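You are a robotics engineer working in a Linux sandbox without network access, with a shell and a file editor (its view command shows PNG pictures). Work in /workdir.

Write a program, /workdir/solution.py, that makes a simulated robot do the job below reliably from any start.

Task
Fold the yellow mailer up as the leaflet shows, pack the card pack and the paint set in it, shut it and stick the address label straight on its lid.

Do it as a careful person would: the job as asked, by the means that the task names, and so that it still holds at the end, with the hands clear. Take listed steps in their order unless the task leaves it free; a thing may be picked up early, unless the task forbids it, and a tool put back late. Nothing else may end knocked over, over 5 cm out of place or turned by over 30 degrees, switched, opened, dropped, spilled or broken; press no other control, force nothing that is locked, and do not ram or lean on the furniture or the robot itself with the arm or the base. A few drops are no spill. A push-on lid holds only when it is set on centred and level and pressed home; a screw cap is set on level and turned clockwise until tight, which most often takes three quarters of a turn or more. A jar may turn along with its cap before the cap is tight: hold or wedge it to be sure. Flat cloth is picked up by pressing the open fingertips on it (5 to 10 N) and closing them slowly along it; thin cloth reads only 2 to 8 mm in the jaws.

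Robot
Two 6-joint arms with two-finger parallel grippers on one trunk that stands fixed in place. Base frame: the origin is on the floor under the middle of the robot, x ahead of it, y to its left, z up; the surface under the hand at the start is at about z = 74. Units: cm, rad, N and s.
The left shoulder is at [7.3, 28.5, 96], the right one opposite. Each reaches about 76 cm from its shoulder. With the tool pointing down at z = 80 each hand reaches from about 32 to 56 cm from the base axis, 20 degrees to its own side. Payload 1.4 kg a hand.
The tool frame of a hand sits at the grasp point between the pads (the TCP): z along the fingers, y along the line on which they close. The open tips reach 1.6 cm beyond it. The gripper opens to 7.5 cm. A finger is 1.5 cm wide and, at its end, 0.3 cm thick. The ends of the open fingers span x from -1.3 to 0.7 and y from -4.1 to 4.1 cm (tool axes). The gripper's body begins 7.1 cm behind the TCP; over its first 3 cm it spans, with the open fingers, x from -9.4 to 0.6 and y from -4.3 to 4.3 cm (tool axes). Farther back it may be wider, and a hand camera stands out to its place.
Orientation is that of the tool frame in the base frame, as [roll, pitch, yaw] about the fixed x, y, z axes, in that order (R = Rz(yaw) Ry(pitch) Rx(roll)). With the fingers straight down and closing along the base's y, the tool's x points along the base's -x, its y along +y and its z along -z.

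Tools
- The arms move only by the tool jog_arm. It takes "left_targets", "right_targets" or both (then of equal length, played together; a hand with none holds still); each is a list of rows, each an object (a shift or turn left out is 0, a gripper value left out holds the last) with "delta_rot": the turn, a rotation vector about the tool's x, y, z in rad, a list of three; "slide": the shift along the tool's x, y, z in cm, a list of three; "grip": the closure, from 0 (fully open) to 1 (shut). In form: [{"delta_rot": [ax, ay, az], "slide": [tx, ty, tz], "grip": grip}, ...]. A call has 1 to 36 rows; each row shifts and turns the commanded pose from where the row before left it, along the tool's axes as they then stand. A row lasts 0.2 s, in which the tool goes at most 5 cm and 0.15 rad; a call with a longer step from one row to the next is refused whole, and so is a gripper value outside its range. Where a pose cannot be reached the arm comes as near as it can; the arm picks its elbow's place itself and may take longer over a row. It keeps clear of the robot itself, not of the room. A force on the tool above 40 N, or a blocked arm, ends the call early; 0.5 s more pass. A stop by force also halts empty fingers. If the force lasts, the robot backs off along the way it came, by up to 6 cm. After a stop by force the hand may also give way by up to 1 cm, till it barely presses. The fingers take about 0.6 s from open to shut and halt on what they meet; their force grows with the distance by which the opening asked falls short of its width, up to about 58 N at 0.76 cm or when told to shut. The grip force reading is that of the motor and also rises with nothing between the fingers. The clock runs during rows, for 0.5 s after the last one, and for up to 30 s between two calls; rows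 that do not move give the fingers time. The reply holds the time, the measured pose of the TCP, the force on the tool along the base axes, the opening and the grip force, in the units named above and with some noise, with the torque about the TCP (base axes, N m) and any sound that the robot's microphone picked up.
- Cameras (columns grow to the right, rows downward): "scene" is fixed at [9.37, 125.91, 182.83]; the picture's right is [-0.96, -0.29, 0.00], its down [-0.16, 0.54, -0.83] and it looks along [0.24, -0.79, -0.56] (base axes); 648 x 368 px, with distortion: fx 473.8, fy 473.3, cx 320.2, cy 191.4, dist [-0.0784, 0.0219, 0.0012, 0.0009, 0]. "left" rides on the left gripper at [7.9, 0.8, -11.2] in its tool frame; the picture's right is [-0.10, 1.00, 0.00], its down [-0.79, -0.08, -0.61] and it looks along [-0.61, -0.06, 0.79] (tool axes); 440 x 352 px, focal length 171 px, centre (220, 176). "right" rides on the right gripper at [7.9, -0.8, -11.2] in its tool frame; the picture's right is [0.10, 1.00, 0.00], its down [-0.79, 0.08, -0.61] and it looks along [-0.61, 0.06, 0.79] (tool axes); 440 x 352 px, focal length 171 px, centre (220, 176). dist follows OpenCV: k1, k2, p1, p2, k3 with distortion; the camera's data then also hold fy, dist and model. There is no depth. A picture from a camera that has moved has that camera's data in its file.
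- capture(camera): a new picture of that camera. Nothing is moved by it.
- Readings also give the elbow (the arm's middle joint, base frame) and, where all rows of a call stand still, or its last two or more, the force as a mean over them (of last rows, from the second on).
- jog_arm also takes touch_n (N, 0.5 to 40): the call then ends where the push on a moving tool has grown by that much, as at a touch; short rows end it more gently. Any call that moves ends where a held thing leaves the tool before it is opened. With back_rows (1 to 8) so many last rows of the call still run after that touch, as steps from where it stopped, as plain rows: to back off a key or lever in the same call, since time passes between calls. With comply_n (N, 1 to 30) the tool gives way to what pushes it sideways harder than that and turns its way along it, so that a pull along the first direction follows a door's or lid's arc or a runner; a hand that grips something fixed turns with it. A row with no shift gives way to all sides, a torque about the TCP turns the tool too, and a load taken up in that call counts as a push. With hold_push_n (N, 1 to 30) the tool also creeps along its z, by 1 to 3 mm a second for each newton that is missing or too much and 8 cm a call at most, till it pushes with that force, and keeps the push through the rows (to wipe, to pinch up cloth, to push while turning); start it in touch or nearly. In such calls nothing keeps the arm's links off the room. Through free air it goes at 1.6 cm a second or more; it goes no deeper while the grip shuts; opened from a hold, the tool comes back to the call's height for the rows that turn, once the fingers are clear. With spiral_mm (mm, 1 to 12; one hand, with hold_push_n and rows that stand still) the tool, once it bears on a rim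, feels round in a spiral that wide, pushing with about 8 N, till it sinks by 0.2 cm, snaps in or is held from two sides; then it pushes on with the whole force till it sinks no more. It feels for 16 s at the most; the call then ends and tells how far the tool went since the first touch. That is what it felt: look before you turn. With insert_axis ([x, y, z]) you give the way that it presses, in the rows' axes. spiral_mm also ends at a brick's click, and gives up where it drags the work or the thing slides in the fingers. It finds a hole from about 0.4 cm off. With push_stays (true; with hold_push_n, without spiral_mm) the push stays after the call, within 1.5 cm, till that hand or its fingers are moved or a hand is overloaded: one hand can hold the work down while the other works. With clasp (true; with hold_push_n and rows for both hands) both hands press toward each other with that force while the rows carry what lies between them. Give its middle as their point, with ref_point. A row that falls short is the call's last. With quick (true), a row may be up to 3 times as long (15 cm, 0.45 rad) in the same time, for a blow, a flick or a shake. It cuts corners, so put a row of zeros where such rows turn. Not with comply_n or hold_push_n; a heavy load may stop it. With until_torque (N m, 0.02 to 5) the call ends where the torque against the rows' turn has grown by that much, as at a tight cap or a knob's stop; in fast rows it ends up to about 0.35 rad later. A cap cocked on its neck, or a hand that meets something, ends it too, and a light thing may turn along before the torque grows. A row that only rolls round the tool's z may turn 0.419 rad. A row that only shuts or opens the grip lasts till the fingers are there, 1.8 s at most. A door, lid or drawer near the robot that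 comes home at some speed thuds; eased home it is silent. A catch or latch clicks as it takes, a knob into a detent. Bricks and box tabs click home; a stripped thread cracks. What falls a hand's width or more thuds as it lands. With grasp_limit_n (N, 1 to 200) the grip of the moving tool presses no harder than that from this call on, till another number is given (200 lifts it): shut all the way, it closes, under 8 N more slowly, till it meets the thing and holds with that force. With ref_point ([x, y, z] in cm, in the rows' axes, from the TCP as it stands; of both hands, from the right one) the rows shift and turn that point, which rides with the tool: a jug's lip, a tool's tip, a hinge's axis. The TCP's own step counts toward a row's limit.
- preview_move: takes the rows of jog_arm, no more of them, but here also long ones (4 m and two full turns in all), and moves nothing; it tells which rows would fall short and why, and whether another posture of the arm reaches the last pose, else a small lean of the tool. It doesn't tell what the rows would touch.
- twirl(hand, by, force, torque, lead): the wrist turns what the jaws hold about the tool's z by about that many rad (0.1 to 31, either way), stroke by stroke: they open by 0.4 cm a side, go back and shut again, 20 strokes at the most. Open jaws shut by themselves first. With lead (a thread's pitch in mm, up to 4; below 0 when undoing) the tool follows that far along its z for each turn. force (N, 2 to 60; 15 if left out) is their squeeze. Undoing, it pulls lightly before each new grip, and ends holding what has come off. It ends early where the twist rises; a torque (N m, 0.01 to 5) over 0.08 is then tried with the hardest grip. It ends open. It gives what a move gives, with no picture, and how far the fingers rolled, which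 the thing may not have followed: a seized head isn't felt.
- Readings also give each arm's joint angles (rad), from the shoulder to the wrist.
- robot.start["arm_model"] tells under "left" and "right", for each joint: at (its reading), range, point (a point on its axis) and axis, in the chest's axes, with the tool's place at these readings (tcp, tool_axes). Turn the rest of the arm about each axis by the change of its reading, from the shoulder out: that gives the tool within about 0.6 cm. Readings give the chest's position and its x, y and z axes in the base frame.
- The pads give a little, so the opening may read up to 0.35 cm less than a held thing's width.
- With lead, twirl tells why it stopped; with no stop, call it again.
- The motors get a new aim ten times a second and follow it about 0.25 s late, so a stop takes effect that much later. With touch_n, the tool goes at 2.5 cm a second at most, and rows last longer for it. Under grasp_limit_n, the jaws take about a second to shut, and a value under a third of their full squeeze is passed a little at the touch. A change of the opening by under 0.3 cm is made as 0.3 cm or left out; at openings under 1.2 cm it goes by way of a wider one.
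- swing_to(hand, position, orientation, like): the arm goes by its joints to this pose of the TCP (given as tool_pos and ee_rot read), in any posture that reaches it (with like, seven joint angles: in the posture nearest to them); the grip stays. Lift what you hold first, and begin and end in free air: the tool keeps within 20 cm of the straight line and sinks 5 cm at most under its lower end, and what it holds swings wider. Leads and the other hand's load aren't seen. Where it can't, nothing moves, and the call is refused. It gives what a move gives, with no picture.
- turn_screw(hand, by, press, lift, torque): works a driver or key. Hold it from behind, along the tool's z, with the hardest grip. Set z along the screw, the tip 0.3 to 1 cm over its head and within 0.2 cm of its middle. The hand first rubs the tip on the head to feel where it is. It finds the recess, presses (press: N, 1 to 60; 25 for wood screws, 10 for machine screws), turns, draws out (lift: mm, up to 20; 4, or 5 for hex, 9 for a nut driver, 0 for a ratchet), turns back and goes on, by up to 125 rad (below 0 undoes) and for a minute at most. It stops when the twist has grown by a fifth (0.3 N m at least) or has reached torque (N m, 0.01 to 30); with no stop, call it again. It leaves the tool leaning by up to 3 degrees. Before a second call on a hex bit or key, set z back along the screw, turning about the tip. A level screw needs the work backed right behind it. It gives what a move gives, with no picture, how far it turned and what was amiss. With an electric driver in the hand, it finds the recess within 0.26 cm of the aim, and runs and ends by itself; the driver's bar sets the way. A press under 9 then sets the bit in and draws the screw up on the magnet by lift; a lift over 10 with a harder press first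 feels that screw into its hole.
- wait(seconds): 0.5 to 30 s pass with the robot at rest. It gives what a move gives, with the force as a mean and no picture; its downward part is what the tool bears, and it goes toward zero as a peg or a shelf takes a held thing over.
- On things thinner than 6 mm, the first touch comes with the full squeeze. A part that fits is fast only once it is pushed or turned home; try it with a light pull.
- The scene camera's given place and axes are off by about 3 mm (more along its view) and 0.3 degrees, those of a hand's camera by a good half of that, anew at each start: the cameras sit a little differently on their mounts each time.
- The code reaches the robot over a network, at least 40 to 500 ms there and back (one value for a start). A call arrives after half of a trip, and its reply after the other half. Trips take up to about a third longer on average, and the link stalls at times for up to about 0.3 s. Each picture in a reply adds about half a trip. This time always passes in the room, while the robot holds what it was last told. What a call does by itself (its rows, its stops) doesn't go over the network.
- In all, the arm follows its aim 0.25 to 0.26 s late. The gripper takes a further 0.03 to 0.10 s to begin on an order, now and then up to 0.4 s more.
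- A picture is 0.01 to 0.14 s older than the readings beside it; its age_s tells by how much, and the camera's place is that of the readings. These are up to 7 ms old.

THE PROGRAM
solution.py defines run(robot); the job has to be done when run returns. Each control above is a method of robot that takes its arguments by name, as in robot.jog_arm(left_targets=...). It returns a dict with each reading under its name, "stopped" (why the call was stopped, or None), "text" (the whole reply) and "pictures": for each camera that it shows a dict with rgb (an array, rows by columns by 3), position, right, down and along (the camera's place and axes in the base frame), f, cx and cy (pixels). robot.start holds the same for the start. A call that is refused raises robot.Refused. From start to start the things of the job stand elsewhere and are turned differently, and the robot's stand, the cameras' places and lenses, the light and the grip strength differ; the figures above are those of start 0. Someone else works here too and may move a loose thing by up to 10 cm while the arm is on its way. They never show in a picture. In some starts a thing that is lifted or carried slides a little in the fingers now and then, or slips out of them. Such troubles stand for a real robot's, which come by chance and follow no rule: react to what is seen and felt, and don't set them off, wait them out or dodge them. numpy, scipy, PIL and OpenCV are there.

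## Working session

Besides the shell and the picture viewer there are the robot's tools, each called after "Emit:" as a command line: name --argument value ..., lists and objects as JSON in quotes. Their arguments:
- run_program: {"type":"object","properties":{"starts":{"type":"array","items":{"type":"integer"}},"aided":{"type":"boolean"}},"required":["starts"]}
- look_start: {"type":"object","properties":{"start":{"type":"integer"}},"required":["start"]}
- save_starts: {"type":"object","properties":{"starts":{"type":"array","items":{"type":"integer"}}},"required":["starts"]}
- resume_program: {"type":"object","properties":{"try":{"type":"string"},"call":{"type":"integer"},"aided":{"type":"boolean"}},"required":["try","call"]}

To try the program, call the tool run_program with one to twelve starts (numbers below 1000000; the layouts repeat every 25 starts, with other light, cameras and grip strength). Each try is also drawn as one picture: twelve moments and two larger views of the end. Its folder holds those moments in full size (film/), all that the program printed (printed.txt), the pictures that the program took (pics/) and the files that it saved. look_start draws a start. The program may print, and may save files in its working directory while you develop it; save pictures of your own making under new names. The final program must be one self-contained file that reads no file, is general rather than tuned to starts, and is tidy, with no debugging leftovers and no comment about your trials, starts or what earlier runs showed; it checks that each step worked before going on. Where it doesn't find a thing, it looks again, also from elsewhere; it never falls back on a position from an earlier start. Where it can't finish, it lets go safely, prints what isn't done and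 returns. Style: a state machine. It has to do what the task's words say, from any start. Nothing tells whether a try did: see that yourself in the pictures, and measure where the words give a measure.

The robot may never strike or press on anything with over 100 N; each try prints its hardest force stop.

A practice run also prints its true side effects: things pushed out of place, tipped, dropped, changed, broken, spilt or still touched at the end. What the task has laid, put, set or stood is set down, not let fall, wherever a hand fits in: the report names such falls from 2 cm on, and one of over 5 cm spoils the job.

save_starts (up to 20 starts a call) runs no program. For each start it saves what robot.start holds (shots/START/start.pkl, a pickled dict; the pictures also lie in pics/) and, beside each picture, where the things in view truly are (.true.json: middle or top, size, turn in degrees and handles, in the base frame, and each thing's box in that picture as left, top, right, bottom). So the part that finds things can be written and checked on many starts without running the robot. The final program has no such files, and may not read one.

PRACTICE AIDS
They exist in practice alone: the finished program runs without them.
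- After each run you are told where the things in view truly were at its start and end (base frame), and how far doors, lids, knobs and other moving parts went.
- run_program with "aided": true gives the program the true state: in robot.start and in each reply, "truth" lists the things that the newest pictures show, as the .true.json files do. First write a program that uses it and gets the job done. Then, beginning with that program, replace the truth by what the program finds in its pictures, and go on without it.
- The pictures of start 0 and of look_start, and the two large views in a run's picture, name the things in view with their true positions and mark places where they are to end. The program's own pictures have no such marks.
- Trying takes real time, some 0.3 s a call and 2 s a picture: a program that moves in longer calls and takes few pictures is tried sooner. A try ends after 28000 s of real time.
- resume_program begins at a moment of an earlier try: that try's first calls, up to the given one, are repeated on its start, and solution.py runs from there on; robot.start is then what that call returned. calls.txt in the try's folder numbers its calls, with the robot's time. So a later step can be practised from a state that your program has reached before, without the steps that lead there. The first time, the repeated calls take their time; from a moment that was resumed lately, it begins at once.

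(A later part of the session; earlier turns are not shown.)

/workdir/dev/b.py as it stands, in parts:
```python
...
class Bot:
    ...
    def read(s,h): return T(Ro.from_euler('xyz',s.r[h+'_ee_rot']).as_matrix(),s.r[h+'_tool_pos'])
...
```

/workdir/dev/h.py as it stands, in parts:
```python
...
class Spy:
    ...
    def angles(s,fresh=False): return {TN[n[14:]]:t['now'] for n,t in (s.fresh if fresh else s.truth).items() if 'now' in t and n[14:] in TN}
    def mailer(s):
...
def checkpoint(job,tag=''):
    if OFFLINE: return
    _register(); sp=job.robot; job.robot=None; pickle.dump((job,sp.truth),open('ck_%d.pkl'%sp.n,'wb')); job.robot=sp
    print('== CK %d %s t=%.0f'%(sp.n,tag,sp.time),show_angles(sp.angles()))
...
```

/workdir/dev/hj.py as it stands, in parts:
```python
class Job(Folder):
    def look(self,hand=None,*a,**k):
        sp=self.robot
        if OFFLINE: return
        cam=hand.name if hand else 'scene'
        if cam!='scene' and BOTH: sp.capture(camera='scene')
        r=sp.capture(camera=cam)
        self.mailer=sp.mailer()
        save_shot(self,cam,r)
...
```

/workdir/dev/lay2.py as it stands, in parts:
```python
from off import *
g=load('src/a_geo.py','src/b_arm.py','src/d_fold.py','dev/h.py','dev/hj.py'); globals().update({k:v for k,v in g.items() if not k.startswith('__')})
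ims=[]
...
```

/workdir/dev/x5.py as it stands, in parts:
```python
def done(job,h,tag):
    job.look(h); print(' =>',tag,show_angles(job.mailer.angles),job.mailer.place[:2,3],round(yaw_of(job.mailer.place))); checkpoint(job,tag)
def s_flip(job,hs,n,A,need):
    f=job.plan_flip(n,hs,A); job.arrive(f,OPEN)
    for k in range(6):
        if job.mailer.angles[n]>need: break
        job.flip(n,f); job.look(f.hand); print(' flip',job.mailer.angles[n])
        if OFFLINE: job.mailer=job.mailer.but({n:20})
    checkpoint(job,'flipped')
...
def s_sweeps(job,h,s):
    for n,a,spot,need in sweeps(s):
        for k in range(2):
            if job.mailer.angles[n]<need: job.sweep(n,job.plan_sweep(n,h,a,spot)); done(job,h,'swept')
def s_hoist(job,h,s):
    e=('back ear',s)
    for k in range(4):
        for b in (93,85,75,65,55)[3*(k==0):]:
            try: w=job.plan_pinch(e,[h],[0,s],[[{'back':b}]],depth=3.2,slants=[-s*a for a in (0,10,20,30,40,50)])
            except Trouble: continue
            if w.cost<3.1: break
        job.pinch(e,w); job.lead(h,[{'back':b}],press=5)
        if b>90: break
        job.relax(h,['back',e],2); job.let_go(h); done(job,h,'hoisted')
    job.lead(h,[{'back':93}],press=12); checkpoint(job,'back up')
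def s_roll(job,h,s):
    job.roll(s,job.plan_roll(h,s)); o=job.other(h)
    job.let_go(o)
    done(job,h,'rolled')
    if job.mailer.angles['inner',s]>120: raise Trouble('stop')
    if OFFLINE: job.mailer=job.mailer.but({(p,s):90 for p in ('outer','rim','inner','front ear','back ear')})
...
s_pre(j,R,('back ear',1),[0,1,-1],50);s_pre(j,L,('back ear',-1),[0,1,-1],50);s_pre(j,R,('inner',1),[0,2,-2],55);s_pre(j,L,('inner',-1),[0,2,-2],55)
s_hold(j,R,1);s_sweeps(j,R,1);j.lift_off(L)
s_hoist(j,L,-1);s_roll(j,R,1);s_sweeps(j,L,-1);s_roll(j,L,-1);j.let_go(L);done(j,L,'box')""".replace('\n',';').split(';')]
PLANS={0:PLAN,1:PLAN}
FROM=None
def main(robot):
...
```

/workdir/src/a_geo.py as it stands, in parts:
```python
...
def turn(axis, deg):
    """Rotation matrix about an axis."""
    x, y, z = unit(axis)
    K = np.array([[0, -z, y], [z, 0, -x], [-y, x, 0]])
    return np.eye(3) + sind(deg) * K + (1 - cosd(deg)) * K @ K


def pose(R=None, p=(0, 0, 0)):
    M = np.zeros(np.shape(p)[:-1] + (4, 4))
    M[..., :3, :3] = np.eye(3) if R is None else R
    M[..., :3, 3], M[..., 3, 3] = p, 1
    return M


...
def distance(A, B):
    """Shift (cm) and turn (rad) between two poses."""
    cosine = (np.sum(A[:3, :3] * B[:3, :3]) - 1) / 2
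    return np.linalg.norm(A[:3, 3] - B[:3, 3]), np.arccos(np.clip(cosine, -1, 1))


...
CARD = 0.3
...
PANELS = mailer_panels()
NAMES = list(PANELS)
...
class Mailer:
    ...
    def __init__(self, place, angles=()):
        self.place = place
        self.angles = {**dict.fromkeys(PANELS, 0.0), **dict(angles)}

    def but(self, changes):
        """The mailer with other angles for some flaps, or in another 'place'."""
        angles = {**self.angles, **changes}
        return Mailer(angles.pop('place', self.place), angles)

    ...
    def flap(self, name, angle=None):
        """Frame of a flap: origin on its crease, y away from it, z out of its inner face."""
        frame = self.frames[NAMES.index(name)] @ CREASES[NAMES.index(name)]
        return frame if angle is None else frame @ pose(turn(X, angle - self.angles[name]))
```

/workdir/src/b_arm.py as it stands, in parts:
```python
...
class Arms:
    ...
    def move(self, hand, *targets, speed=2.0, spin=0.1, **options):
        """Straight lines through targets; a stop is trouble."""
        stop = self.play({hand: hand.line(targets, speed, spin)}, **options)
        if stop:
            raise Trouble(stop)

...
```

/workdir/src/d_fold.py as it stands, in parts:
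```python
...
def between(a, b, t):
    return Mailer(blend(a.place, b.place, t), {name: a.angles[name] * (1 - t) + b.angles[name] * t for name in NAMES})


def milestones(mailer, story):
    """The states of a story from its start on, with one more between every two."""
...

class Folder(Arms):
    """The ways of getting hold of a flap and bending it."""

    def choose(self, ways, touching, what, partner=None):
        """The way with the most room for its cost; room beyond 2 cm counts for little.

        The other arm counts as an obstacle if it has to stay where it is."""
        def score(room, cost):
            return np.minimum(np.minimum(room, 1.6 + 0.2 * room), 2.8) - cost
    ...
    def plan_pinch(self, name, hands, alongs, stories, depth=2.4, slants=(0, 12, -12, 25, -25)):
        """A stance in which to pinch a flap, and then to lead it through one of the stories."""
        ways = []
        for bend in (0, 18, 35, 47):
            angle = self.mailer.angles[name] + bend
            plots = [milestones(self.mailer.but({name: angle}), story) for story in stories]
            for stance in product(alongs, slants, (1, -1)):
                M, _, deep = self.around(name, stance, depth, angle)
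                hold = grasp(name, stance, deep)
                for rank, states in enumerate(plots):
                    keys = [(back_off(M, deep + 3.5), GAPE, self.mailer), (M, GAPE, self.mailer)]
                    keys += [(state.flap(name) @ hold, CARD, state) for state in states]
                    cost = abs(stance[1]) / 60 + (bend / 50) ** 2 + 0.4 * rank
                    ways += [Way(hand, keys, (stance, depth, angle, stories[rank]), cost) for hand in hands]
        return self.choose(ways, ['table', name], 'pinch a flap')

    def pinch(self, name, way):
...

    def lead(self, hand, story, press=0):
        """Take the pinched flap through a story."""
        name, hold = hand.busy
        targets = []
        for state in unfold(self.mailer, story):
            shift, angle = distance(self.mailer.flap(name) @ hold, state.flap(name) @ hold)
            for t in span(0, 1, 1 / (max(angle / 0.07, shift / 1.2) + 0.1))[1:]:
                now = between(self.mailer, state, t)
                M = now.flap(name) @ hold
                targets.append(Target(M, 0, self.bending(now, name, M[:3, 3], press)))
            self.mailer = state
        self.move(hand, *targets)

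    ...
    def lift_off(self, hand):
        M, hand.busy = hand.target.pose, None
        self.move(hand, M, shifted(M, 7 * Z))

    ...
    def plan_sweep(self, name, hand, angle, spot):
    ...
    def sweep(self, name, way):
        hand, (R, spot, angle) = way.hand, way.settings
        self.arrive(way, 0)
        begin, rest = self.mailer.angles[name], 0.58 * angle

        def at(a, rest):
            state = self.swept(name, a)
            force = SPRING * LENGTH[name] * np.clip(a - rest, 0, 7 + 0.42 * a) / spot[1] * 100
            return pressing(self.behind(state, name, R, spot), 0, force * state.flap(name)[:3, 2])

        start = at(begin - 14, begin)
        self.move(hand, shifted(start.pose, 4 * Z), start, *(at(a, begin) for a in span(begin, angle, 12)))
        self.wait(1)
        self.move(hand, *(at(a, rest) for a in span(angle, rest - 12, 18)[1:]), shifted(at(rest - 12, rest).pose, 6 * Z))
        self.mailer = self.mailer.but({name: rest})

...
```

```bash
cd /workdir; sed -i 's/for bend in (0, 18, 35, 47):/for bend in (0, 18, 35, 47, 57):/' src/d_fold.py; cd dev; sed -i "s/job.mailer=job.mailer.but({n:20})/job.mailer=job.mailer.but({n:21})/" x5.py; ./o x5.py
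```

```text
 > flip a flap left ((4.5, 25, 1), 48) cost 1.2 k2 j4:3.0 Lfe/finger0:3.9
 flip 0.0
 > pinch a flap right ((-4.5, -12, -1), 2.4, 78, (, fr=120)) cost 3.0 k1 trunk/link1:1.3 Rfe/finger4:3.0
 => carried fr=63 [39.  0.] -90
 > flip a flap right ((1, 25, 1), 48) cost 1.3 k2 fr/cam:2.7 reach:3.1
 flip 0.0
 > pinch a flap right ((0, 25, 1), 2.4, 39, (Rbe=124)) cost 1.8 k1 goods/finger11:3.5 Ri/body:4.7
 => led fr=63 Rbe=65 [39.  0.] -90
 > flip a flap left ((-1, -25, -1), 48) cost 1.3 k2 fr/cam:2.7 reach:3.1
 flip 0.0
 > pinch a flap left ((0, -25, -1), 2.4, 56, (Lbe=124)) cost 2.5 k0 feeder/finger7:2.2 Lfe/cam:8.6
 => led fr=63 Rbe=65 Lbe=65 [39.  0.] -90
 > flip a flap right ((2, 12, 1), 48) cost 0.9 k2 Rfe/finger2:3.1 table/body:6.4
 flip 0.0
 > pinch a flap right ((2, 25, 1), 2.4, 56, (Ri=140)) cost 1.9 k3 fr/body:1.8 trunk/cam:4.8
 => led fr=63 Rbe=65 Ri=74 Lbe=65 [39.  0.] -90
 > flip a flap left ((-2, -25, -1), 48) cost 2.7 k1 feeder/finger9:0.8 Lfe/finger4:3.0
 flip 0.0
 > pinch a flap left ((-2, -25, -1), 2.4, 78, (Li=140)) cost 3.9 k1 feeder/finger9:0.6 trunk/cam:4.8
 => led fr=63 Rbe=65 Ri=74 Lbe=65 Li=74 [39.  0.] -90
 > hold the mailer down left xy -5.8 2.2 yaw -113 tilt 31 cost 2.0 k1 Lbe/body:1.3 table/body:6.6
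 > sweep a flap round right (yaw -88 tilt 16, (-4, 4.8), 160) cost 0.9 k5 other:3.1 Rfe/finger0:4.3
 > sweep a flap round right (yaw 180 tilt 0, (-0.4, 4), 148) cost 0.9 k1 fr/finger5:1.9 trunk/cam:2.7
 > sweep a flap round right (yaw 150 tilt 0, (0, 4), 152) cost 0.7 k5 ba/finger0:2.6 reach:3.1
 > hold the mailer down left xy -3.8 2.2 yaw -113 tilt 31 cost 2.2 k0 other:1.0 Lbe/finger7:6.6
 > sweep a flap round right (yaw -90 tilt 22, (-4, 4.8), 160) cost 1.1 k5 other:2.4 Ri/cam:3.3
 => swept fr=93 Rbe=65 Ri=74 Lbe=65 Li=74 [39.  0.] -90
 > sweep a flap round right (yaw 180 tilt 0, (-0.4, 4), 148) cost 0.9 k1 fr/finger5:1.9 trunk/cam:2.7
 => swept fr=93 Rfe=86 Rbe=65 Ri=74 Lbe=65 Li=74 [39.  0.] -90
 > sweep a flap round right (yaw -151 tilt 11, (0, 4), 152) cost 0.9 k5 ba/finger0:2.5 other:3.0
 => swept fr=93 Rfe=86 Rbe=88 Ri=74 Lbe=65 Li=74 [39.  0.] -90
 > pinch a flap left ((-1, 10, -1), 3.2, 64.92, (ba=65)) cost 2.4 k0 j4:0.5 reach:1.3
 => hoisted fr=93 ba=31 Rfe=86 Rbe=88 Ri=74 Lbe=65 Li=74 [39.  0.] -90
 > pinch a flap left ((0, 30, -1), 3.2, 64.92, (ba=93)) cost 3.2 k3 table/cam:0.1 fr/body:0.7
 > pinch a flap left ((0, 30, -1), 3.2, 64.92, (ba=85)) cost 1.3 k3 Li/cam:2.0 table/cam:2.3
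 => hoisted fr=93 ba=42 Rfe=86 Rbe=88 Ri=74 Lbe=65 Li=74 [39.  0.] -90
 > pinch a flap left ((0, 40, -1), 3.2, 82.92, (ba=93)) cost 1.6 k3 fr/finger10:1.9 table/cam:2.7
 > roll a side wall right (0, 35, 1, 25) cost 1.9 k7 fr/finger7:1.6 other:4.7
 => rolled fr=93 ba=93 Rfe=86 Rbe=88 Ri=74 Lbe=83 Li=74 [39.  0.] -90
 > sweep a flap round left (yaw 86 tilt 24, (0.4, 4), 148) cost 1.9 k4 Lbe/finger0:1.3 feeder/cam:4.2
 => swept fr=93 ba=93 Rfe=90 Rbe=90 Ro=90 Rr=90 Ri=90 Lfe=86 Lbe=83 Li=74 [39.  0.] -90
 > roll a side wall left (0, 35, -1, 25) cost 2.5 k1 feeder/finger5:1.0 Li/body:5.1
 => rolled fr=93 ba=93 Rfe=90 Rbe=90 Ro=90 Rr=90 Ri=90 Lfe=86 Lbe=83 Li=74 [39.  0.] -90
 => box fr=93 ba=93 Rfe=90 Rbe=90 Ro=90 Rr=90 Ri=90 Lfe=90 Lbe=90 Lo=90 Lr=90 Li=90 [39.  0.] -90
cpu 19.408324003219604
```

```bash
cd /workdir; dev/mk dev/x5.py
```

```text
(no output)
```

Emit:
run_program --starts '[1]' --aided true

```text
start 1: the program crashed; ended at 306 s after 199 calls; force stops 0; side effects: none; picture: runs/036_start1/film.png
truly, at the start (base frame, cm): yellow mailer middle [36.7, 1.4, 74.1], turned -88.0 degrees; card pack middle [44.5, -31.8, 76.0], turned -172.0 degrees; yellow mailer inside top [37.1, 1.4, 74.3], turned -88.0 degrees; paint set middle [45.1, -41.8, 76.0], turned -179.0 degrees; address label middle [42.7, 30.3, 81.5], turned -73.0 degrees; yellow mailer left front ear middle [27.6, 12.8, 74.1], turned to -0.0 degrees (shut 90.0, open 0.0); yellow mailer left outer wall middle [36.4, 13.8, 74.1], turned to -0.0 degrees (shut 90.0, open 0.0); yellow mailer left wall top middle [36.3, 17.2, 74.1], turned to 0.0 degrees (shut 90.0, open 0.0); yellow mailer front wall middle [27.8, 1.2, 74.1], turned to 0.0 degrees (shut 90.0,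 open 0.0); yellow mailer left inner wall middle [36.2, 20.5, 74.1], turned to 0.0 degrees (shut 90.0, open 0.0); yellow mailer left back ear middle [45.2, 13.3, 74.1], turned to 0.0 degrees (shut 90.0, open 0.0); yellow mailer back wall middle [45.7, 1.7, 74.1], turned to -0.0 degrees (shut 90.0, open 0.0); yellow mailer right inner wall middle [37.2, -17.7, 74.1], turned to 0.0 degrees (shut 90.0, open 0.0); yellow mailer right wall top middle [37.1, -14.3, 74.1], turned to 0.0 degrees (shut 90.0, open 0.0); yellow mailer right front ear middle [28.2, -10.4, 74.1], turned to -0.0 degrees (shut 90.0, open 0.0); yellow mailer right outer wall middle [37.1, -11.0, 74.1], turned to -0.0 degrees (shut 90.0, open 0.0)
truly, at the end (base frame, cm): yellow mailer middle [39.9, -0.1, 74.1], turned -92.0 degrees; card pack middle [44.5, -31.8, 76.0], turned -172.0 degrees; yellow mailer inside top [40.3, -0.1, 74.3], turned -92.0 degrees; paint set middle [45.1, -41.8, 76.0], turned -179.0 degrees; address label middle [42.7, 30.3, 81.5], turned -73.0 degrees; yellow mailer right back ear middle [48.4, -9.4, 76.8], turned to 88.8 degrees (shut 90.0, open 0.0); yellow mailer left back ear middle [49.0, 9.9, 76.5], turned to 61.9 degrees (shut 90.0, open 0.0); yellow mailer front wall middle [32.8, 0.2, 77.0], turned to 68.0 degrees (shut 90.0, open 0.0); yellow mailer back wall middle [48.8, -0.4, 74.1], turned to -0.0 degrees (shut 90.0, open 0.0); yellow mailer left outer wall middle [40.2, 12.3, 74.2], turned to 0.1 degrees (shut 90.0, open 0.0); yellow mailer right inner wall middle [39.3, -17.3, 76.9], turned to 67.3 degrees (shut 90.0, open 0.0); yellow mailer left front ear middle [32.9, 11.7, 76.7], turned to -8.4 degrees (shut 90.0, open 0.0); yellow mailer right outer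 wall middle [39.5, -12.5, 74.2], turned to 0.0 degrees (shut 90.0, open 0.0); yellow mailer right lid wing middle [57.4, -11.1, 74.2], turned to 0.4 degrees (shut 90.0, open 0.0); yellow mailer right wall top middle [39.4, -15.9, 74.2], turned to 0.2 degrees (shut 90.0, open 0.0); yellow mailer left inner wall middle [40.4, 17.1, 77.0], turned to 69.2 degrees (shut 90.0, open 0.0)
truly, parts that move: yellow mailer left front ear turns from 90 (shut) to 0 (open) degrees: -0 at the start, -24.9 to -0 on the way, -8.4 at the end; yellow mailer left outer wall turns from 90 (shut) to 0 (open) degrees: -0 at the start, -0.2 to 0.6 on the way, 0.1 at the end; yellow mailer left wall top turns from 90 (shut) to 0 (open) degrees: 0 at the start, -0.9 to 9.9 on the way, -0.6 at the end; yellow mailer front wall turns from 90 (shut) to 0 (open) degrees: 0 at the start, 0 to 145.7 on the way, 68 at the end; yellow mailer left inner wall turns from 90 (shut) to 0 (open) degrees: 0 at the start, -0.1 to 136.3 on the way, 69.2 at the end; yellow mailer left back ear turns from 90 (shut) to 0 (open) degrees: 0 at the start, 0 to 122.3 on the way, 61.9 at the end; yellow mailer back wall turns from 90 (shut) to 0 (open) degrees: -0 at the start, -0.4 to 1 on the way, -0 at the end; yellow mailer right inner wall turns from 90 (shut) to 0 (open) degrees: 0 at the start, -0.1 to 132.2 on the way, 67.3 at the end
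Traceback (most recent call last):
  File "solution.py", line 1004, in run
    try: main(robot)
         ~~~~^^^^^^^
  File "solution.py", line 1095, in main
    for f in PLANS[VAR][FROM[2] if FROM and not OFFLINE else 0:]: f(job,L,R)
                                                                  ~^^^^^^^^^
  File "<string>", line 1, in <lambda>
  File "solution.py", line 1077, in s_hoist
    job.pinch(e,w); job.lead(h,[{'back':b}],press=5)
                ^
UnboundLocalError: cannot access local variable 'w' where it is not associated with a value
```

```bash
cd /workdir; dev/lg 036_start1 | cut -c1-135
```

```text
 > flip a flap left ((4.5, 25, 1), 48) cost 1.3 k2 j4:2.8 Lfe/finger0:3.9
#12 19s l [-4.6 -7.2 2.7] m[-0.09 -0.4 0.26] 1.0° F [-1 -4 16] o4.72 fr=14 
 flip 14.1
#21 32s l [-4.5 -7.4 3.2] m[0.04 -0.69 0.7 ] 1.7° F [-2 -4 19] o5.52 fr=65 
#22 34s l [-4.1 -8.4 5.6] m[0.35 0.23 -0.23] 0.5° F [1 2 -0] o7.50 fr=29 
 flip 29.2
== CK 24 flipped t=34 fr=29
 > pinch a flap right ((-4.5, -12, -1), 2.4, 86.2, (, fr=120)) cost 2.2 k4 Rfe/finger4:2.7 j4:3.4
#29 41s r [4.6 -10.2 1.1] m[0.08 -0.16 0.21] 0.2° F [2 -1 2] o4.61 fr=21 
#30 42s r [4.6 -10.1 0.9] m[0.09 -0.09 0.07] 0.5° F [1 -1 2] o4.61 fr=18 
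#31 44s r [4.4 -9.2 0.7] m[-0.08 -0.22 -0.09] 0.3° F [-0 -1 2] o4.35 fr=20 
#32 45s r [4.1 -9.3 1.3] m[-0.35 0.34 0.49] 1.3° F [-2 3 3] o3.29 fr=27 |box 0.0 0.4 0.0 -1° t0 
#33 47s r [3.8 -5.4 4.6] m[-0.67 0.8 0.67] 2.5° F [-1 0 1] o0.27 fr=83 |box -0.5 0.9 0.0 -0° t1 
#35 49s r [3.7 -6 4.5] m[-0.78 0.11 0.54] 1.6° F [-1 -3 5] o0.27 fr=85 |box -0.7 0.1 0.0 1° t0 
#36 52s r [3.7 -3.6 4 ] m[-0.79 0.4 0.62] 1.9° F [-0 -2 10] o0.27 fr=118 |box -0.7 0.1 0.0 0° t0 
#37 56s r [4 -7.8 3.9] m[-0.5 -0.14 0.45] 1.4° F [-2 -1 6] o0.27 fr=62 |box -0.3 0.1 0.0 0° t0 
#38 58s r [6 -10.8 9.2] m[0.07 -0.02 -0.4 ] 0.4° F [-2 2 -1] o2.95 fr=60 |box -0.3 0.1 0.0 0° t0 
 => carried fr=60 [39.1  0.3] -90
== CK 40 carried t=58 fr=60
 > flip a flap right ((1, 25, 1), 48) cost 1.4 k2 reach:2.4 fr/cam:3.0
#48 74s r [10.3 7.8 2.7] m[0.66 -0.24 0.4 ] 1.7° F [5 -2 18] o5.00 Rbe=51 
#49 76s r [11.9 7.9 5.7] m[0.18 -0.13 -0.14] 0.2° F [-2 3 -1] o7.48 Rbe=21 
 flip 20.9
== CK 51 flipped t=76 fr=60 Rbe=21
 > pinch a flap right ((1, 25, 1), 2.4, 38.9, (Rbe=124)) cost 1.8 k1 goods/finger12:3.6 Ri/body:4.6
#57 85s r [12.4 8 1.5] m[-0.14 -0.01 0.18] 0.5° F [1 -0 2] o0.83 Rbe=24 
#58 86s r [11.7 8 2.4] m[-0.06 -0.03 0.03] 0.8° F [0 2 -1] o0.20 Rbe=38 
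#60 92s r [7 8.1 3.2] m[-0.01 0.06 0.12] 0.9° F [0 2 4] o0.20 Rbe=124 
#61 96s r [10.7 8 3.5] m[0.18 0.02 0.07] 0.5° F [-0 2 1] o0.20 Rbe=66 
#62 99s r [13.1 4.9 9.2] m[-0.06 -0.11 0.07] 0.2° F [-1 2 -0] o3.00 Rbe=63 
 => led fr=59 Rbe=63 [39.   0.3] -90
== CK 64 led t=99 fr=59 Rbe=63
 > flip a flap left ((-1, -25, -1), 48) cost 1.2 k2 fr/cam:3.0 reach:3.6
#73 111s l [-11.6 8 0.6] m[-0.33 -0.01 0.34] 1.1° F [-0 -1 21] o6.47 |box -0.3 -0.0 0.0 1° t0 
#75 116s l [-10.5 8.1 3.1] m[-0.86 0.07 0.71] 1.4° F [-4 -0 18] o5.03 Lbe=51 
#76 117s l [-11.8 8.2 5.8] m[-0.05 0.23 0 ] 0.5° F [2 3 -0] o7.50 Lbe=21 
 flip 21.2
== CK 78 flipped t=117 fr=59 Lbe=21 Rbe=63
 > pinch a flap left ((1, -25, -1), 2.4, 56.2, (Lbe=124)) cost 2.4 k0 feeder/finger7:2.4 Lfe/cam:9.0
#87 128s l [-11.2 10.6 3.9] m[0.1 0.57 0.39] 1.3° F [-0 0 -2] o0.20 Lbe=55 |box -0.1 0.2 0.1 -2° t1 
#89 134s l [-6.2 10.5 3.9] m[0.51 0.54 0.34] 2.3° F [-1 -0 4] o0.20 Lbe=122 |box 0.7 0.7 0.0 2° t0 
#90 138s l [-10.6 10.6 4.3] m[0.08 0.59 0.46] 1.6° F [0 4 2] o0.20 Lbe=65 |box 0.1 0.2 0.1 -1° t0 
#91 140s l [-13.4 7.4 9.8] m[0.01 0.4 0.16] 0.6° F [0 2 -0] o3.02 Lbe=62 
 => led fr=59 Rbe=63 Lbe=62 [39.1  0.2] -92
== CK 93 led t=140 fr=59 Lbe=62 Rbe=63
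 > flip a flap right ((2, 12, 1), 48) cost 0.9 k2 Rfe/finger2:3.1 j4:6.1
#105 158s r [17.9 -2.2 2.9] m[0.77 -0.15 0.42] 1.9° F [3 -0 16] o5.73 Ri=51 
#106 160s r [18.9 -1.9 5.6] m[-0.02 0.11 -0.15] 0.1° F [-2 2 -1] o7.50 Ri=22 
 flip 21.8
== CK 108 flipped t=160 fr=59 Lbe=62 Ri=22 Rbe=63
 > pinch a flap right ((2, 25, 1), 2.4, 56.8, (Ri=140)) cost 1.8 k0 trunk/cam:1.9 goods/finger1:4.4
#114 167s r [20 -2.1 1.5] m[-0.41 -0.06 0.19] 1.1° F [-1 -0 1] o1.47 Ri=24 
#115 169s r [18.2 -1.7 4.1] m[-0.35 0.29 0.35] 1.3° F [1 1 -1] o0.22 Ri=43 Rr=9 Ro=2 |box -0.3 -0.2 0.0 2° t0 
#117 175s r [12.5 -1.9 3.1] m[-0.29 0.12 0.13] 1.4° F [2 -3 5] o0.22 Ri=132 Ro=-0 Rr=6 |box -0.3 0.5 -0.1 -1° t0 
#118 179s r [17.2 -1.8 4.3] m[-0.1 0.24 0.05] 1.0° F [-0 0 1] o0.22 Ri=74 Rr=-0 
#119 182s r [19.2 -5 10.2] m[0.02 -0.02 -0.21] 0.4° F [-1 0 -2] o3.02 Ri=68 
 => led fr=59 Rbe=63 Ri=68 Lbe=62 [39.1  0.4] -91
== CK 121 led t=182 fr=59 Lbe=62 Ri=68 Rbe=63
 > flip a flap left ((-2, -25, -1), 48) cost 2.8 k1 feeder/finger9:0.6 Lfe/finger2:3.1
#133 198s l [-16.8 -1.8 2.5] m[0.26 0.2 -0.02] 1.3° F [-2 -1 18] o4.45 Li=2 
 flip 2.1
#143 212s l [-17.7 -1.9 3.3] m[-0.71 0.08 0.73] 2.3° F [-2 -2 19] o5.75 Li=56 
#144 214s l [-19 -1.7 5.7] m[-0.1 0.26 -0.14] 0.3° F [2 2 -1] o7.48 Li=24 |box 0.2 0.0 0.0 1° t0 
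 flip 23.6
== CK 146 flipped t=214 fr=59 Li=24 Lbe=62 Ri=68 Rbe=63
 > pinch a flap left ((-2, -25, -1), 2.4, 80.6, (Li=140)) cost 3.8 k1 feeder/finger9:0.7 Lfe/finger0:4.9
#154 222s l [-19.3 -1.7 1.1] m[0.38 0.31 0 ] 1.6° F [0 1 2] o3.39 Li=20 |box 0.8 0.3 0.0 -0° t0 
#155 223s l [-19.4 -1.5 1.3] m[0.98 0.47 0.18] 2.9° F [0 -1 4] o2.86 Li=22 |box 0.9 0.2 0.0 -1° t0 
#156 226s l [-15.8 -0.5 5.1] m[1.11 1.55 0.66] 4.2° F [-0 -0 -0] o0.24 Li=66 Lr=10 |box 1.4 0.8 0.0 -2° t1 
#158 230s l [-11.6 -0.7 3.5] m[1.15 1.25 0.47] 3.2° F [-0 1 7] o0.22 Li=136 Lr=3 |box 1.0 1.2 0.0 1° t0 
#159 234s l [-17 -0.8 4.9] m[0.33 1.2 0.52] 2.7° F [0 1 4] o0.22 Li=75 Lr=-1 |box 0.4 0.7 0.0 -1° t0 
#160 237s l [-18.7 -4.5 10.6] m[0.44 0.46 0.18] 1.5° F [1 0 -1] o3.01 Li=69 |box 0.5 0.7 0.0 -1° t0 
 => led fr=59 Rbe=63 Ri=67 Lbe=62 Li=69 [39.8 -0.1] -92
== CK 162 led t=237 fr=59 Li=69 Lbe=62 Ri=67 Rbe=63
 > hold the mailer down left xy -5.8 2.2 yaw -111 tilt 31 cost 1.9 k1 Lbe/body:1.4 table/body:6.6
 > sweep a flap round right (yaw -88 tilt 16, (-4, 4.8), 160) cost 0.9 k5 other:3.2 Rfe/finger0:4.3
 > sweep a flap round right (yaw 150 tilt 0, (-0.4, 4), 148) cost 0.9 k5 fr/finger2:1.9 other:6.8
 > sweep a flap round right (yaw 150 tilt 0, (0, 4), 152) cost 0.7 k5 reach:2.4 ba/finger0:2.6
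 > hold the mailer down left xy -3.8 2.2 yaw -111 tilt 31 cost 1.9 k0 other:1.3 Lbe/finger7:6.9
== CK 166 held t=252 fr=59 Li=69 Lbe=62 Ri=67 Rbe=63
 > sweep a flap round right (yaw -90 tilt 22, (-4, 4.8), 160) cost 1.1 k1 Rfe/finger4:2.3 trunk/link1:6.2
#170 260s r [4 -3.8 2.4] m[0.05 -2.43 0.56] 5.0° F [-0 -6 9] o0.00 fr=138 Rfe=-8 Lfe=-8 
#172 264s r [4.1 -7.7 10.5] m[0.14 -0.1 0.16] 0.3° F [-0 0 -1] o0.00 fr=76 Rfe=-1 Lfe=-1 
 => swept fr=76 Rbe=63 Ri=67 Lbe=62 Li=69 [39.8 -0.1] -92
== CK 174 swept t=264 fr=76 Li=69 Lbe=62 Ri=67 Rbe=63
 > sweep a flap round right (yaw 150 tilt 0, (-4, 4.8), 160) cost 0.9 k1 trunk/cam:1.9 Rfe/finger5:2.4
#178 275s r [4 -2.1 3.5] m[-0.01 -0.69 1.75] 1.0° F [1 -5 11] o0.00 fr=143 Rfe=-16 Lfe=-16 
#180 279s r [4.2 -8.5 10.3] m[0.16 -0.2 -0.04] 0.4° F [-1 0 -1] o0.00 fr=83 Lfe=-8 Rfe=-8 
 => swept fr=83 Rfe=-8 Rbe=63 Ri=67 Lfe=-8 Lbe=62 Li=69 [39.8 -0.1] -92
== CK 182 swept t=279 Lfe=-8 fr=83 Li=69 Lbe=62 Ri=67 Rfe=-8 Rbe=63
 > sweep a flap round right (yaw 150 tilt 0, (-0.4, 4), 148) cost 0.8 k5 fr/finger0:2.0 other:4.8
#186 288s r [5.7 -5.1 3.2] m[-0.04 -0.76 -0.18] 1.5° F [1 0 -0] o0.00 Rfe=162 fr=68 
#188 292s r [10.9 -2.7 9.2] m[0.05 -0.06 -0.1 ] 0.5° F [-1 1 -1] o0.00 Rfe=89 
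 => swept fr=68 Rfe=89 Rbe=63 Ri=67 Lfe=-8 Lbe=62 Li=69 [39.9 -0.1] -92
== CK 190 swept t=292 Lfe=-8 fr=68 Li=69 Lbe=62 Ri=67 Rfe=89 Rbe=63
 > sweep a flap round right (yaw 150 tilt 0, (0, 4), 152) cost 0.8 k5 other:2.0 reach:2.2
#194 299s r [5.1 9.2 1.7] m[-0.39 -0.01 0.12] 1.0° F [2 -3 1] o0.00 Rbe=162 
#196 303s r [10.8 8.8 8.7] m[-0.02 -0.19 -0.51] 0.6° F [-2 2 -1] o0.00 Rbe=89 
 => swept fr=68 Rfe=89 Rbe=89 Ri=67 Lfe=-8 Lbe=62 Li=69 [39.9 -0.1] -92
== CK 198 swept t=303 Lfe=-8 fr=68 Li=69 Lbe=62 Ri=67 Rfe=89 Rbe=89
  best [ 4.2  3.5  3.6 -0.7  1. ] left ((0, 0, -1), 3.2, 61.9, (ba=65)) table/cam:-0.7 Lfe/cam:-0.5
  best [ 5.1  3.8  5.3 -0.6  3. ] left ((-1, 0, -1), 3.2, 79.9, (ba=55)) Lfe/cam:-0.6 table/cam:2.0
```

```bash
cd /workdir; python3 - <<'E'
import re
p='src/d_fold.py'; s=open(p).read()
s=s.replace("""        begin, rest = self.mailer.angles[name], 0.58 * angle
""","""        begin = self.mailer.angles[name]
        rest = max(0.58 * angle, begin)
""")
open(p,'w').write(s)
p='dev/x5.py'; s=open(p).read()
s=s.replace("for b in (93,85,75,65,55)[3*(k==0):]:","for b in [b for b in (93,85,77,69,61,53,45) if b<job.mailer.angles['back']+70]:").replace("for k in range(4):\n        for b","for k in range(6):\n        for b")
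s=s.replace("def s_hoist","def s_nudge(job,h,s):\n    job.sweep('front',job.plan_sweep('front',h,97,(-4*s,4.8))); done(job,h,'nudged')\ndef s_hoist")
s=s.replace("s_sweeps(j,R,1);j.lift_off(L)","s_sweeps(j,R,1);s_nudge(j,R,1);j.lift_off(L)").replace("FROM=None","FROM=('036_start1',198,8)")
open(p,'w').write(s)
E
dev/mk dev/x5.py
```

```text
(no output)
```

Emit:
resume_program --try "036_start1" --call 198 --aided true

```text
start 1: the program crashed; ended at 447 s after 104 calls; force stops 0; side effects: none; picture: runs/037_start1/film.png
truly, at the start (base frame, cm): yellow mailer middle [36.7, 1.4, 74.1], turned -88.0 degrees; card pack middle [44.5, -31.8, 76.0], turned -172.0 degrees; yellow mailer inside top [37.1, 1.4, 74.3], turned -88.0 degrees; paint set middle [45.1, -41.8, 76.0], turned -179.0 degrees; address label middle [42.7, 30.3, 81.5], turned -73.0 degrees; yellow mailer left front ear middle [27.6, 12.8, 74.1], turned to -0.0 degrees (shut 90.0, open 0.0); yellow mailer left outer wall middle [36.4, 13.8, 74.1], turned to -0.0 degrees (shut 90.0, open 0.0); yellow mailer left wall top middle [36.3, 17.2, 74.1], turned to 0.0 degrees (shut 90.0, open 0.0); yellow mailer front wall middle [27.8, 1.2, 74.1], turned to 0.0 degrees (shut 90.0, open 0.0); yellow mailer left inner wall middle [36.2, 20.5, 74.1], turned to 0.0 degrees (shut 90.0, open 0.0); yellow mailer left back ear middle [45.2, 13.3, 74.1], turned to 0.0 degrees (shut 90.0, open 0.0); yellow mailer back wall middle [45.7, 1.7, 74.1], turned to -0.0 degrees (shut 90.0, open 0.0); yellow mailer right inner wall middle [37.2, -17.7, 74.1], turned to 0.0 degrees (shut 90.0, open 0.0); yellow mailer right wall top middle [37.1, -14.3, 74.1], turned to 0.0 degrees (shut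 90.0, open 0.0); yellow mailer right front ear middle [28.2, -10.4, 74.1], turned to -0.0 degrees (shut 90.0, open 0.0); yellow mailer right outer wall middle [37.1, -11.0, 74.1], turned to -0.0 degrees (shut 90.0, open 0.0)
truly, at the end (base frame, cm): yellow mailer middle [34.5, 9.2, 76.5], turned -146.0 degrees; card pack middle [44.5, -31.8, 76.0], turned -172.0 degrees; yellow mailer inside top [34.7, 8.9, 76.5], turned -146.0 degrees; paint set middle [45.1, -41.8, 76.0], turned -179.0 degrees; address label middle [42.7, 30.3, 81.5], turned -73.0 degrees; yellow mailer left inner wall middle [49.4, 17.8, 79.1], turned to 68.2 degrees (shut 90.0, open 0.0); yellow mailer left outer wall middle [44.8, 16.1, 76.5], turned to 0.4 degrees (shut 90.0, open 0.0); yellow mailer left wall top middle [47.6, 18.0, 76.6], turned to 0.2 degrees (shut 90.0, open 0.0); yellow mailer left front ear middle [41.3, 19.8, 81.8], turned to -8.3 degrees (shut 90.0, open 0.0); yellow mailer left back ear middle [47.6, 7.9, 76.5], turned to 62.4 degrees (shut 90.0, open 0.0); yellow mailer front wall middle [31.9, 13.1, 81.8], turned to 81.7 degrees (shut 90.0, open 0.0); yellow mailer left lid wing middle [52.8, 0.6, 74.2], turned to 0.3 degrees (shut 90.0, open 0.0); yellow mailer back wall middle [39.2, 2.2, 74.2], turned to 22.9 degrees (shut 90.0, open 0.0); label feeder middle [46.3, 31.5, 77.7], turned -73.0 degrees; yellow mailer lid middle [44.1, -5.2, 74.2], turned to 0.3 degrees (shut 90.0, open 0.0); yellow mailer right front ear middle [25.7, 6.0, 81.0], turned to 87.9 degrees (shut 90.0, open 0.0)
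truly, parts that move: yellow mailer left front ear turns from 90 (shut) to 0 (open) degrees: -0 at the start, -24.9 to -0 on the way, -8.3 at the end; yellow mailer left outer wall turns from 90 (shut) to 0 (open) degrees: -0 at the start, -0.2 to 1.5 on the way, 0.4 at the end; yellow mailer left wall top turns from 90 (shut) to 0 (open) degrees: 0 at the start, -0.9 to 9.9 on the way, 0.2 at the end; yellow mailer front wall turns from 90 (shut) to 0 (open) degrees: 0 at the start, 0 to 145.7 on the way, 81.7 at the end; yellow mailer left inner wall turns from 90 (shut) to 0 (open) degrees: 0 at the start, -0.1 to 136.3 on the way, 68.2 at the end; yellow mailer left back ear turns from 90 (shut) to 0 (open) degrees: 0 at the start, 0 to 122.3 on the way, 62.4 at the end; yellow mailer back wall turns from 90 (shut) to 0 (open) degrees: -0 at the start, -0.4 to 60.3 on the way, 22.9 at the end; yellow mailer right inner wall turns from 90 (shut) to 0 (open) degrees: 0 at the start, -0.1 to 132.2 on the way, 67 at the end
Traceback (most recent call last):
  File "solution.py", line 1005, in run
    try: main(robot)
         ~~~~^^^^^^^
  File "solution.py", line 1098, in main
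    for f in PLANS[VAR][FROM[2] if FROM and not OFFLINE else 0:]: f(job,L,R)
                                                                  ~^^^^^^^^^
  File "<string>", line 1, in <lambda>
  File "solution.py", line 1083, in s_hoist
    job.lead(h,[{'back':93}],press=12); checkpoint(job,'back up')
    ~~~~~~~~^^^^^^^^^^^^^^^^^^^^^^^^^^
  File "solution.py", line 782, in lead
    name, hold = hand.busy
    ^^^^^^^^^^
TypeError: cannot unpack non-iterable NoneType object
```

```bash
cd /workdir; dev/lg 037_start1 | cut -c1-135 | head -40
```

```text
 > sweep a flap round right (yaw -88 tilt 16, (-4, 4.8), 97) cost 0.7 k1 Rfe/finger2:3.7 trunk/link1:4.7
#202 314s r [4.1 -5.8 5.1] m[0.05 -0.18 0.13] 0.3° F [3 -5 1] o0.00 fr=92 
#204 317s r [4 -9.8 8.3] m[0.03 -0 -0.13] 0.1° F [-1 1 -1] o0.00 fr=83 
 => nudged fr=83 Rfe=89 Rbe=89 Ri=67 Lfe=-8 Lbe=62 Li=69 [39.9 -0.1] -92
== CK 206 nudged t=317 Lfe=-8 fr=83 Li=69 Lbe=62 Ri=67 Rfe=89 Rbe=89
  best [ 3.3  4.4  4.3 -1.   1.6] left ((0, 0, -1), 3.2, 79.8, (ba=69)) table/cam:-1.0 Lfe/cam:0.1
 > pinch a flap left ((-1, 0, -1), 3.2, 79.8, (ba=61)) cost 2.6 k3 table/cam:0.3 Lfe/cam:0.6
#216 331s l [-10.4 7.9 1.4] m[0 -0.06 -0.53] 0.5° F [3 6 -1] o1.62 Lbe=61 
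#217 332s l [-10.2 7.8 1.6] m[0.42 -0.15 -0.32] 1.1° F [0 -3 -0] o0.22 Lbe=78 |box -0.8 -0.1 0.0 -0° t0 
#218 333s l [-9.4 8 2.3] m[-0 -0.02 -0.14] 0.9° F [-1 -3 1] o0.22 |box -0.4 0.1 0.3 -0° t2 
#220 338s l [-9.6 4.9 2.6] m[-0.24 -0.02 -0.52] 0.9° F [-2 -2 9] o0.22 ba=60 |box -0.5 -0.5 -0.1 1° t0 
#221 341s l [-10.2 6.4 2.2] m[-0.09 -0.42 -0.75] 2.0° F [-0 -3 1] o0.22 Lbe=62 ba=27 |box -0.5 -0.8 -0.1 -0° t0 
#222 343s l [-13.4 4 7.9] m[0.03 0.16 -0.48] 0.3° F [1 2 -2] o3.02 ba=24 |box -0.5 -0.2 2.4 -0° t24 
 => hoisted fr=82 ba=24 Rfe=89 Rbe=89 Ri=67 Lfe=-8 Lbe=62 Li=69 [39.7  0.4] -92
== CK 224 hoisted t=343 Lfe=-8 fr=82 Li=69 Lbe=62 ba=24 Ri=67 Rfe=89 Rbe=89
  best [ 0.1  3.5  3.  -0.9  2. ] left ((-1, 30, -1), 3.2, 62.4, (ba=93)) table/cam:-0.9 Lfe/body:0.6
 > pinch a flap left ((-1, 30, -1), 3.2, 62.4, (ba=85)) cost 3.2 k0 j4:0.1 reach:1.1
 > pinch a flap left ((0, 20, -1), 3.2, 80.4, (ba=77)) cost 1.9 k3 Lfe/cam:1.4 table/cam:2.1
#225 346s l [-11.8 7.3 10.1] m[-0.18 -0.23 0.07] 0.2° F [-2 -6 -1] o4.62 |box 0.0 0.0 2.4 -0° t24 
#228 348s l [-10.7 7.9 3.7] m[-0.06 -0.02 0.25] 0.3° F [-0 0 2] o4.62 |box 0.0 0.0 2.4 -0° t24 
#229 348s l [-10.6 8 3.7] m[-0.03 0.01 0.3 ] 0.3° F [-0 0 1] o4.62 |box 0.0 0.0 2.4 -0° t24 
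#230 349s l [-10.7 7.8 3.4] m[-0.09 -0.13 -0 ] 0.5° F [-1 -4 0] o4.62 |box 0.0 0.0 2.4 -0° t24 
#231 351s l [-10.3 7.6 2.5] m[0.02 -0.3 -0.67] 0.5° F [2 4 -1] o1.62 |box 0.2 0.0 2.4 -1° t24 
#232 352s l [-10.2 7.6 2.9] m[0.35 -0.37 -0.35] 1.0° F [1 2 -1] o0.22 Lbe=81 |box -1.3 -0.6 2.3 -4° t23 
#233 353s l [-9.5 7.4 3.2] m[-0.1 -0.38 -0.43] 0.8° F [0 -2 -1] o0.31 |box -0.8 -0.7 2.5 -4° t23 
#236 359s l [-9.7 4.1 3.4] m[-0.25 -0.04 -0.33] 1.3° F [0 1 5] o0.22 Lbe=85 ba=53 |box -0.9 -1.3 -0.1 -4° t0 
#237 362s l [-10.2 6.5 3.2] m[-0.03 -0.51 -0.61] 1.2° F [-1 -5 2] o0.22 Lbe=68 ba=23 |box -1.6 -2.5 0.8 -11° t8 
#238 364s l [-13.4 5 9.3] m[-0.19 -0.32 -0.58] 1.0° F [-1 -1 0] o3.02 Lbe=62 |box -1.5 -2.0 2.3 -11° t23 
 => hoisted fr=82 ba=23 Rfe=88 Rbe=88 Ri=67 Lfe=-8 Lbe=62 Li=68 [37.8  2. ] -103
== CK 240 hoisted t=364 Lfe=-8 fr=82 Li=68 Lbe=62 ba=23 Ri=67 Rfe=88 Rbe=88
  best [ 2.7  2.   3.1 -0.2  2.3] left ((0, 20, -1), 3.2, 97.4, (ba=85)) table/cam:-0.2 Lfe/body:1.0
 > pinch a flap left ((0, 20, -1), 3.2, 80.4, (ba=77)) cost 1.9 k3 Lfe/cam:1.3 table/cam:2.1
#241 366s l [-11.9 7.5 10.3] m[-0.29 -0.14 0.28] 0.2° F [-0 -6 -0] o4.61 |box 0.0 0.0 2.3 0° t23 
#244 368s l [-10.7 8 3.8] m[-0.07 0 0.38] 0.4° F [-0 -0 1] o4.61 |box 0.0 0.0 2.3 0° t23 
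#245 369s l [-10.6 7.9 3.7] m[-0.02 -0.04 0.25] 0.3° F [-1 -1 1] o4.61 |box 0.0 0.0 2.3 0° t23 
#246 370s l [-10.7 7.8 3.3] m[-0.09 -0.15 -0.13] 0.2° F [0 -6 1] o4.61 |box 0.0 0.0 2.3 0° t23 
#247 371s l [-10.6 8 3.4] m[-0.04 0.03 0.01] 0.3° F [-1 -5 -0] o4.61 |box 0.0 0.0 2.3 0° t23 
#248 373s l [-10.3 8 2.6] m[0.02 -0.02 -0.59] 0.2° F [1 -1 0] o1.61 |box 0.4 -0.0 2.3 0° t23 
#249 374s l [-10.1 7.8 2.9] m[0.48 -0.16 -0.31] 1.0° F [1 -3 2] o0.22 Lbe=79 |box -1.1 -0.8 2.3 -4° t23 
#250 375s l [-9.5 7.7 3 ] m[-0.1 -0.13 -0.65] 0.6° F [-0 1 -1] o0.21 Lbe=81 |box -0.7 -0.8 2.3 -4° t23 
```

```bash
cd /workdir; python3 - <<'E'
p='src/d_fold.py'; s=open(p).read()
s=s.replace("""for name in NAMES})


def milestones""","""for name in a.angles})


def milestones""")
s=s.replace('''class Folder(Arms):''','''def holding(mailer, name, hold):
    """Tool pose on a pinched flap, which may have swivelled between the pads."""
    M = mailer.flap(name) @ hold
    R = turn(Y, -mailer.angles['swivel'] * np.sign(M[:3, 1] @ mailer.place[:3, 0]))
    return M @ pose(R, 0.6 * (Z - R @ Z))


class Folder(Arms):''')
s=s.replace("keys += [(state.flap(name) @ hold, CARD, state) for state in states]","keys += [(holding(state, name, hold), CARD, state) for state in states]")
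s=s.replace("""            shift, angle = distance(self.mailer.flap(name) @ hold, state.flap(name) @ hold)
""","""            shift, angle = distance(self.mailer.flap(name) @ hold, state.flap(name) @ hold)
""").replace("""                M = now.flap(name) @ hold
""","""                M = holding(now, name, hold)
""").replace("def lead(self, hand, story, press=0):","def lead(self, hand, story, press=0, **options):").replace("""            self.mailer = state
        self.move(hand, *targets)""","""            self.mailer = state
        self.move(hand, *targets, **options)""")
open(p,'w').write(s)
p='src/a_geo.py'; s=open(p).read()
s=s.replace("{**dict.fromkeys(PANELS, 0.0), **dict(angles)}","{**dict.fromkeys(PANELS, 0.0), 'swivel': 0.0, **dict(angles)}")
open(p,'w').write(s)
p='dev/x5.py'; s=open(p).read()
a=s.index("def s_hoist"); b=s.index("def s_roll")
s=s[:a]+'''def s_hoist(job,h,s):
    e=('back ear',s); job.mailer=job.mailer.but({})
    w=job.plan_pinch(e,[h],[-s,0],[[{'back':b},{'back':92,'swivel':92-b}] for b in (52,46,40)],depth=2.2,slants=[-s*a for a in (-10,0,10,20)])
    job.pinch(e,w); st=w.settings[-1]; job.lead(h,st[:1],press=5); job.lead(h,[{}],press=12,grasp_limit_n=16)
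    b=st[0]['back']
    for a in np.linspace(b,92,4)[1:]: job.lead(h,[{'back':a,'swivel':a-b}],press=14)
    job.lead(h,[{}],press=14,grasp_limit_n=45); job.look(None)
    checkpoint(job,'back up')
'''+s[b:]
s=s.replace("FROM=('036_start1',198,8)","FROM=('037_start1',206,9)")
open(p,'w').write(s)
E
cd dev; ./o x5.py | tail -9; cd ..; dev/mk dev/x5.py
```

```text
 > pinch a flap left ((1, 0, -1), 2.2, 82.92, (ba=52, ba=92 sw=40)) cost 1.3 k3 Lfe/cam:1.6 table/cam:5.1
 > roll a side wall right (0, 35, 1, 25) cost 1.9 k7 fr/finger7:1.6 other:4.9
 => rolled fr=93 ba=92 Rfe=86 Rbe=88 Ri=74 Lbe=83 Li=74 sw=40 [39.  0.] -90
 > sweep a flap round left (yaw 86 tilt 24, (0.4, 4), 148) cost 1.9 k5 fr/finger4:1.3 other:2.1
 => swept fr=93 ba=92 Rfe=90 Rbe=90 Ro=90 Rr=90 Ri=90 Lfe=86 Lbe=83 Li=74 sw=40 [39.  0.] -90
 > roll a side wall left (0, 35, -1, 25) cost 2.5 k1 feeder/finger5:1.0 Li/body:5.1
 => rolled fr=93 ba=92 Rfe=90 Rbe=90 Ro=90 Rr=90 Ri=90 Lfe=86 Lbe=83 Li=74 sw=40 [39.  0.] -90
 => box fr=93 ba=92 Rfe=90 Rbe=90 Ro=90 Rr=90 Ri=90 Lfe=90 Lbe=90 Lo=90 Lr=90 Li=90 sw=40 [39.  0.] -90
cpu 16.93969750404358
```

```bash
cd /workdir; sed -i 's/w=job.plan_pinch(e,\[h\],\[-s,0\]/w=job.plan_pinch(e,[h],[s]/' dev/x5.py; dev/mk dev/x5.py
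```

```text
(no output)
```

Emit:
resume_program --try "037_start1" --call 206 --aided true

```text
start 1: the program ran to its end; ended at 340 s after 14 calls; force stops 0; side effects: parcel left back ear is still touched; picture: runs/038_start1/film.png
truly, at the start (base frame, cm): yellow mailer middle [36.7, 1.4, 74.1], turned -88.0 degrees; card pack middle [44.5, -31.8, 76.0], turned -172.0 degrees; yellow mailer inside top [37.1, 1.4, 74.3], turned -88.0 degrees; paint set middle [45.1, -41.8, 76.0], turned -179.0 degrees; address label middle [42.7, 30.3, 81.5], turned -73.0 degrees; yellow mailer left front ear middle [27.6, 12.8, 74.1], turned to -0.0 degrees (shut 90.0, open 0.0); yellow mailer left outer wall middle [36.4, 13.8, 74.1], turned to -0.0 degrees (shut 90.0, open 0.0); yellow mailer left wall top middle [36.3, 17.2, 74.1], turned to 0.0 degrees (shut 90.0, open 0.0); yellow mailer front wall middle [27.8, 1.2, 74.1], turned to 0.0 degrees (shut 90.0, open 0.0); yellow mailer left inner wall middle [36.2, 20.5, 74.1], turned to 0.0 degrees (shut 90.0, open 0.0); yellow mailer left back ear middle [45.2, 13.3, 74.1], turned to 0.0 degrees (shut 90.0, open 0.0); yellow mailer back wall middle [45.7, 1.7, 74.1], turned to -0.0 degrees (shut 90.0, open 0.0); yellow mailer right inner wall middle [37.2, -17.7, 74.1], turned to 0.0 degrees (shut 90.0, open 0.0); yellow mailer right wall top middle [37.1, -14.3, 74.1], turned to 0.0 degrees (shut 90.0, open 0.0); yellow mailer right front ear middle [28.2, -10.4, 74.1], turned to -0.0 degrees (shut 90.0, open 0.0); yellow mailer right outer wall middle [37.1, -11.0, 74.1], turned to -0.0 degrees (shut 90.0, open 0.0)
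truly, at the end (base frame, cm): yellow mailer middle [40.2, 0.0, 74.5], turned -89.0 degrees; card pack middle [44.5, -31.8, 76.0], turned -172.0 degrees; yellow mailer inside top [40.6, 0.0, 74.6], turned -89.0 degrees; paint set middle [45.1, -41.8, 76.0], turned -179.0 degrees; address label middle [42.7, 30.3, 81.5], turned -73.0 degrees; yellow mailer left back ear middle [45.5, 9.6, 78.6], turned to 78.5 degrees (shut 90.0, open 0.0); yellow mailer left outer wall middle [40.0, 12.4, 74.5], turned to 0.2 degrees (shut 90.0, open 0.0); yellow mailer left wall top middle [39.9, 15.8, 74.5], turned to -0.6 degrees (shut 90.0, open 0.0); yellow mailer left inner wall middle [39.8, 17.2, 77.3], turned to 68.6 degrees (shut 90.0, open 0.0); yellow mailer left front ear middle [33.2, 11.5, 76.9], turned to -8.3 degrees (shut 90.0, open 0.0); yellow mailer back wall middle [47.9, 0.1, 77.3], turned to 51.6 degrees (shut 90.0, open 0.0); yellow mailer left lid wing middle [52.9, 10.7, 84.5], turned to 0.2 degrees (shut 90.0, open 0.0); yellow mailer front wall middle [33.8, -0.1, 77.1], turned to 82.1 degrees (shut 90.0, open 0.0); yellow mailer lid middle [53.0, 0.2, 84.4], turned to -0.2 degrees (shut 90.0, open 0.0); yellow mailer right back ear middle [45.8, -9.0, 78.7], turned to 88.6 degrees (shut 90.0, open 0.0); yellow mailer right front ear middle [36.5, -9.1, 77.5], turned to 88.6 degrees (shut 90.0, open 0.0)
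truly, parts that move: yellow mailer left front ear turns from 90 (shut) to 0 (open) degrees: -0 at the start, -8.4 to -0 on the way, -8.3 at the end; yellow mailer left outer wall turns from 90 (shut) to 0 (open) degrees: -0 at the start, -0 to 0.2 on the way, 0.2 at the end; yellow mailer left wall top turns from 90 (shut) to 0 (open) degrees: 0 at the start, -0.6 to 0 on the way, -0.6 at the end; yellow mailer front wall turns from 90 (shut) to 0 (open) degrees: 0 at the start, 0 to 92.3 on the way, 82.1 at the end; yellow mailer left inner wall turns from 90 (shut) to 0 (open) degrees: 0 at the start, 0 to 69.2 on the way, 68.6 at the end; yellow mailer left back ear turns from 90 (shut) to 0 (open) degrees: 0 at the start, 0 to 80 on the way, 78.5 at the end; yellow mailer back wall turns from 90 (shut) to 0 (open) degrees: -0 at the start, -0.2 to 51.6 on the way, 51.6 at the end; yellow mailer right inner wall turns from 90 (shut) to 0 (open) degrees: 0 at the start, 0 to 67.3 on the way, 67.3 at the end
```

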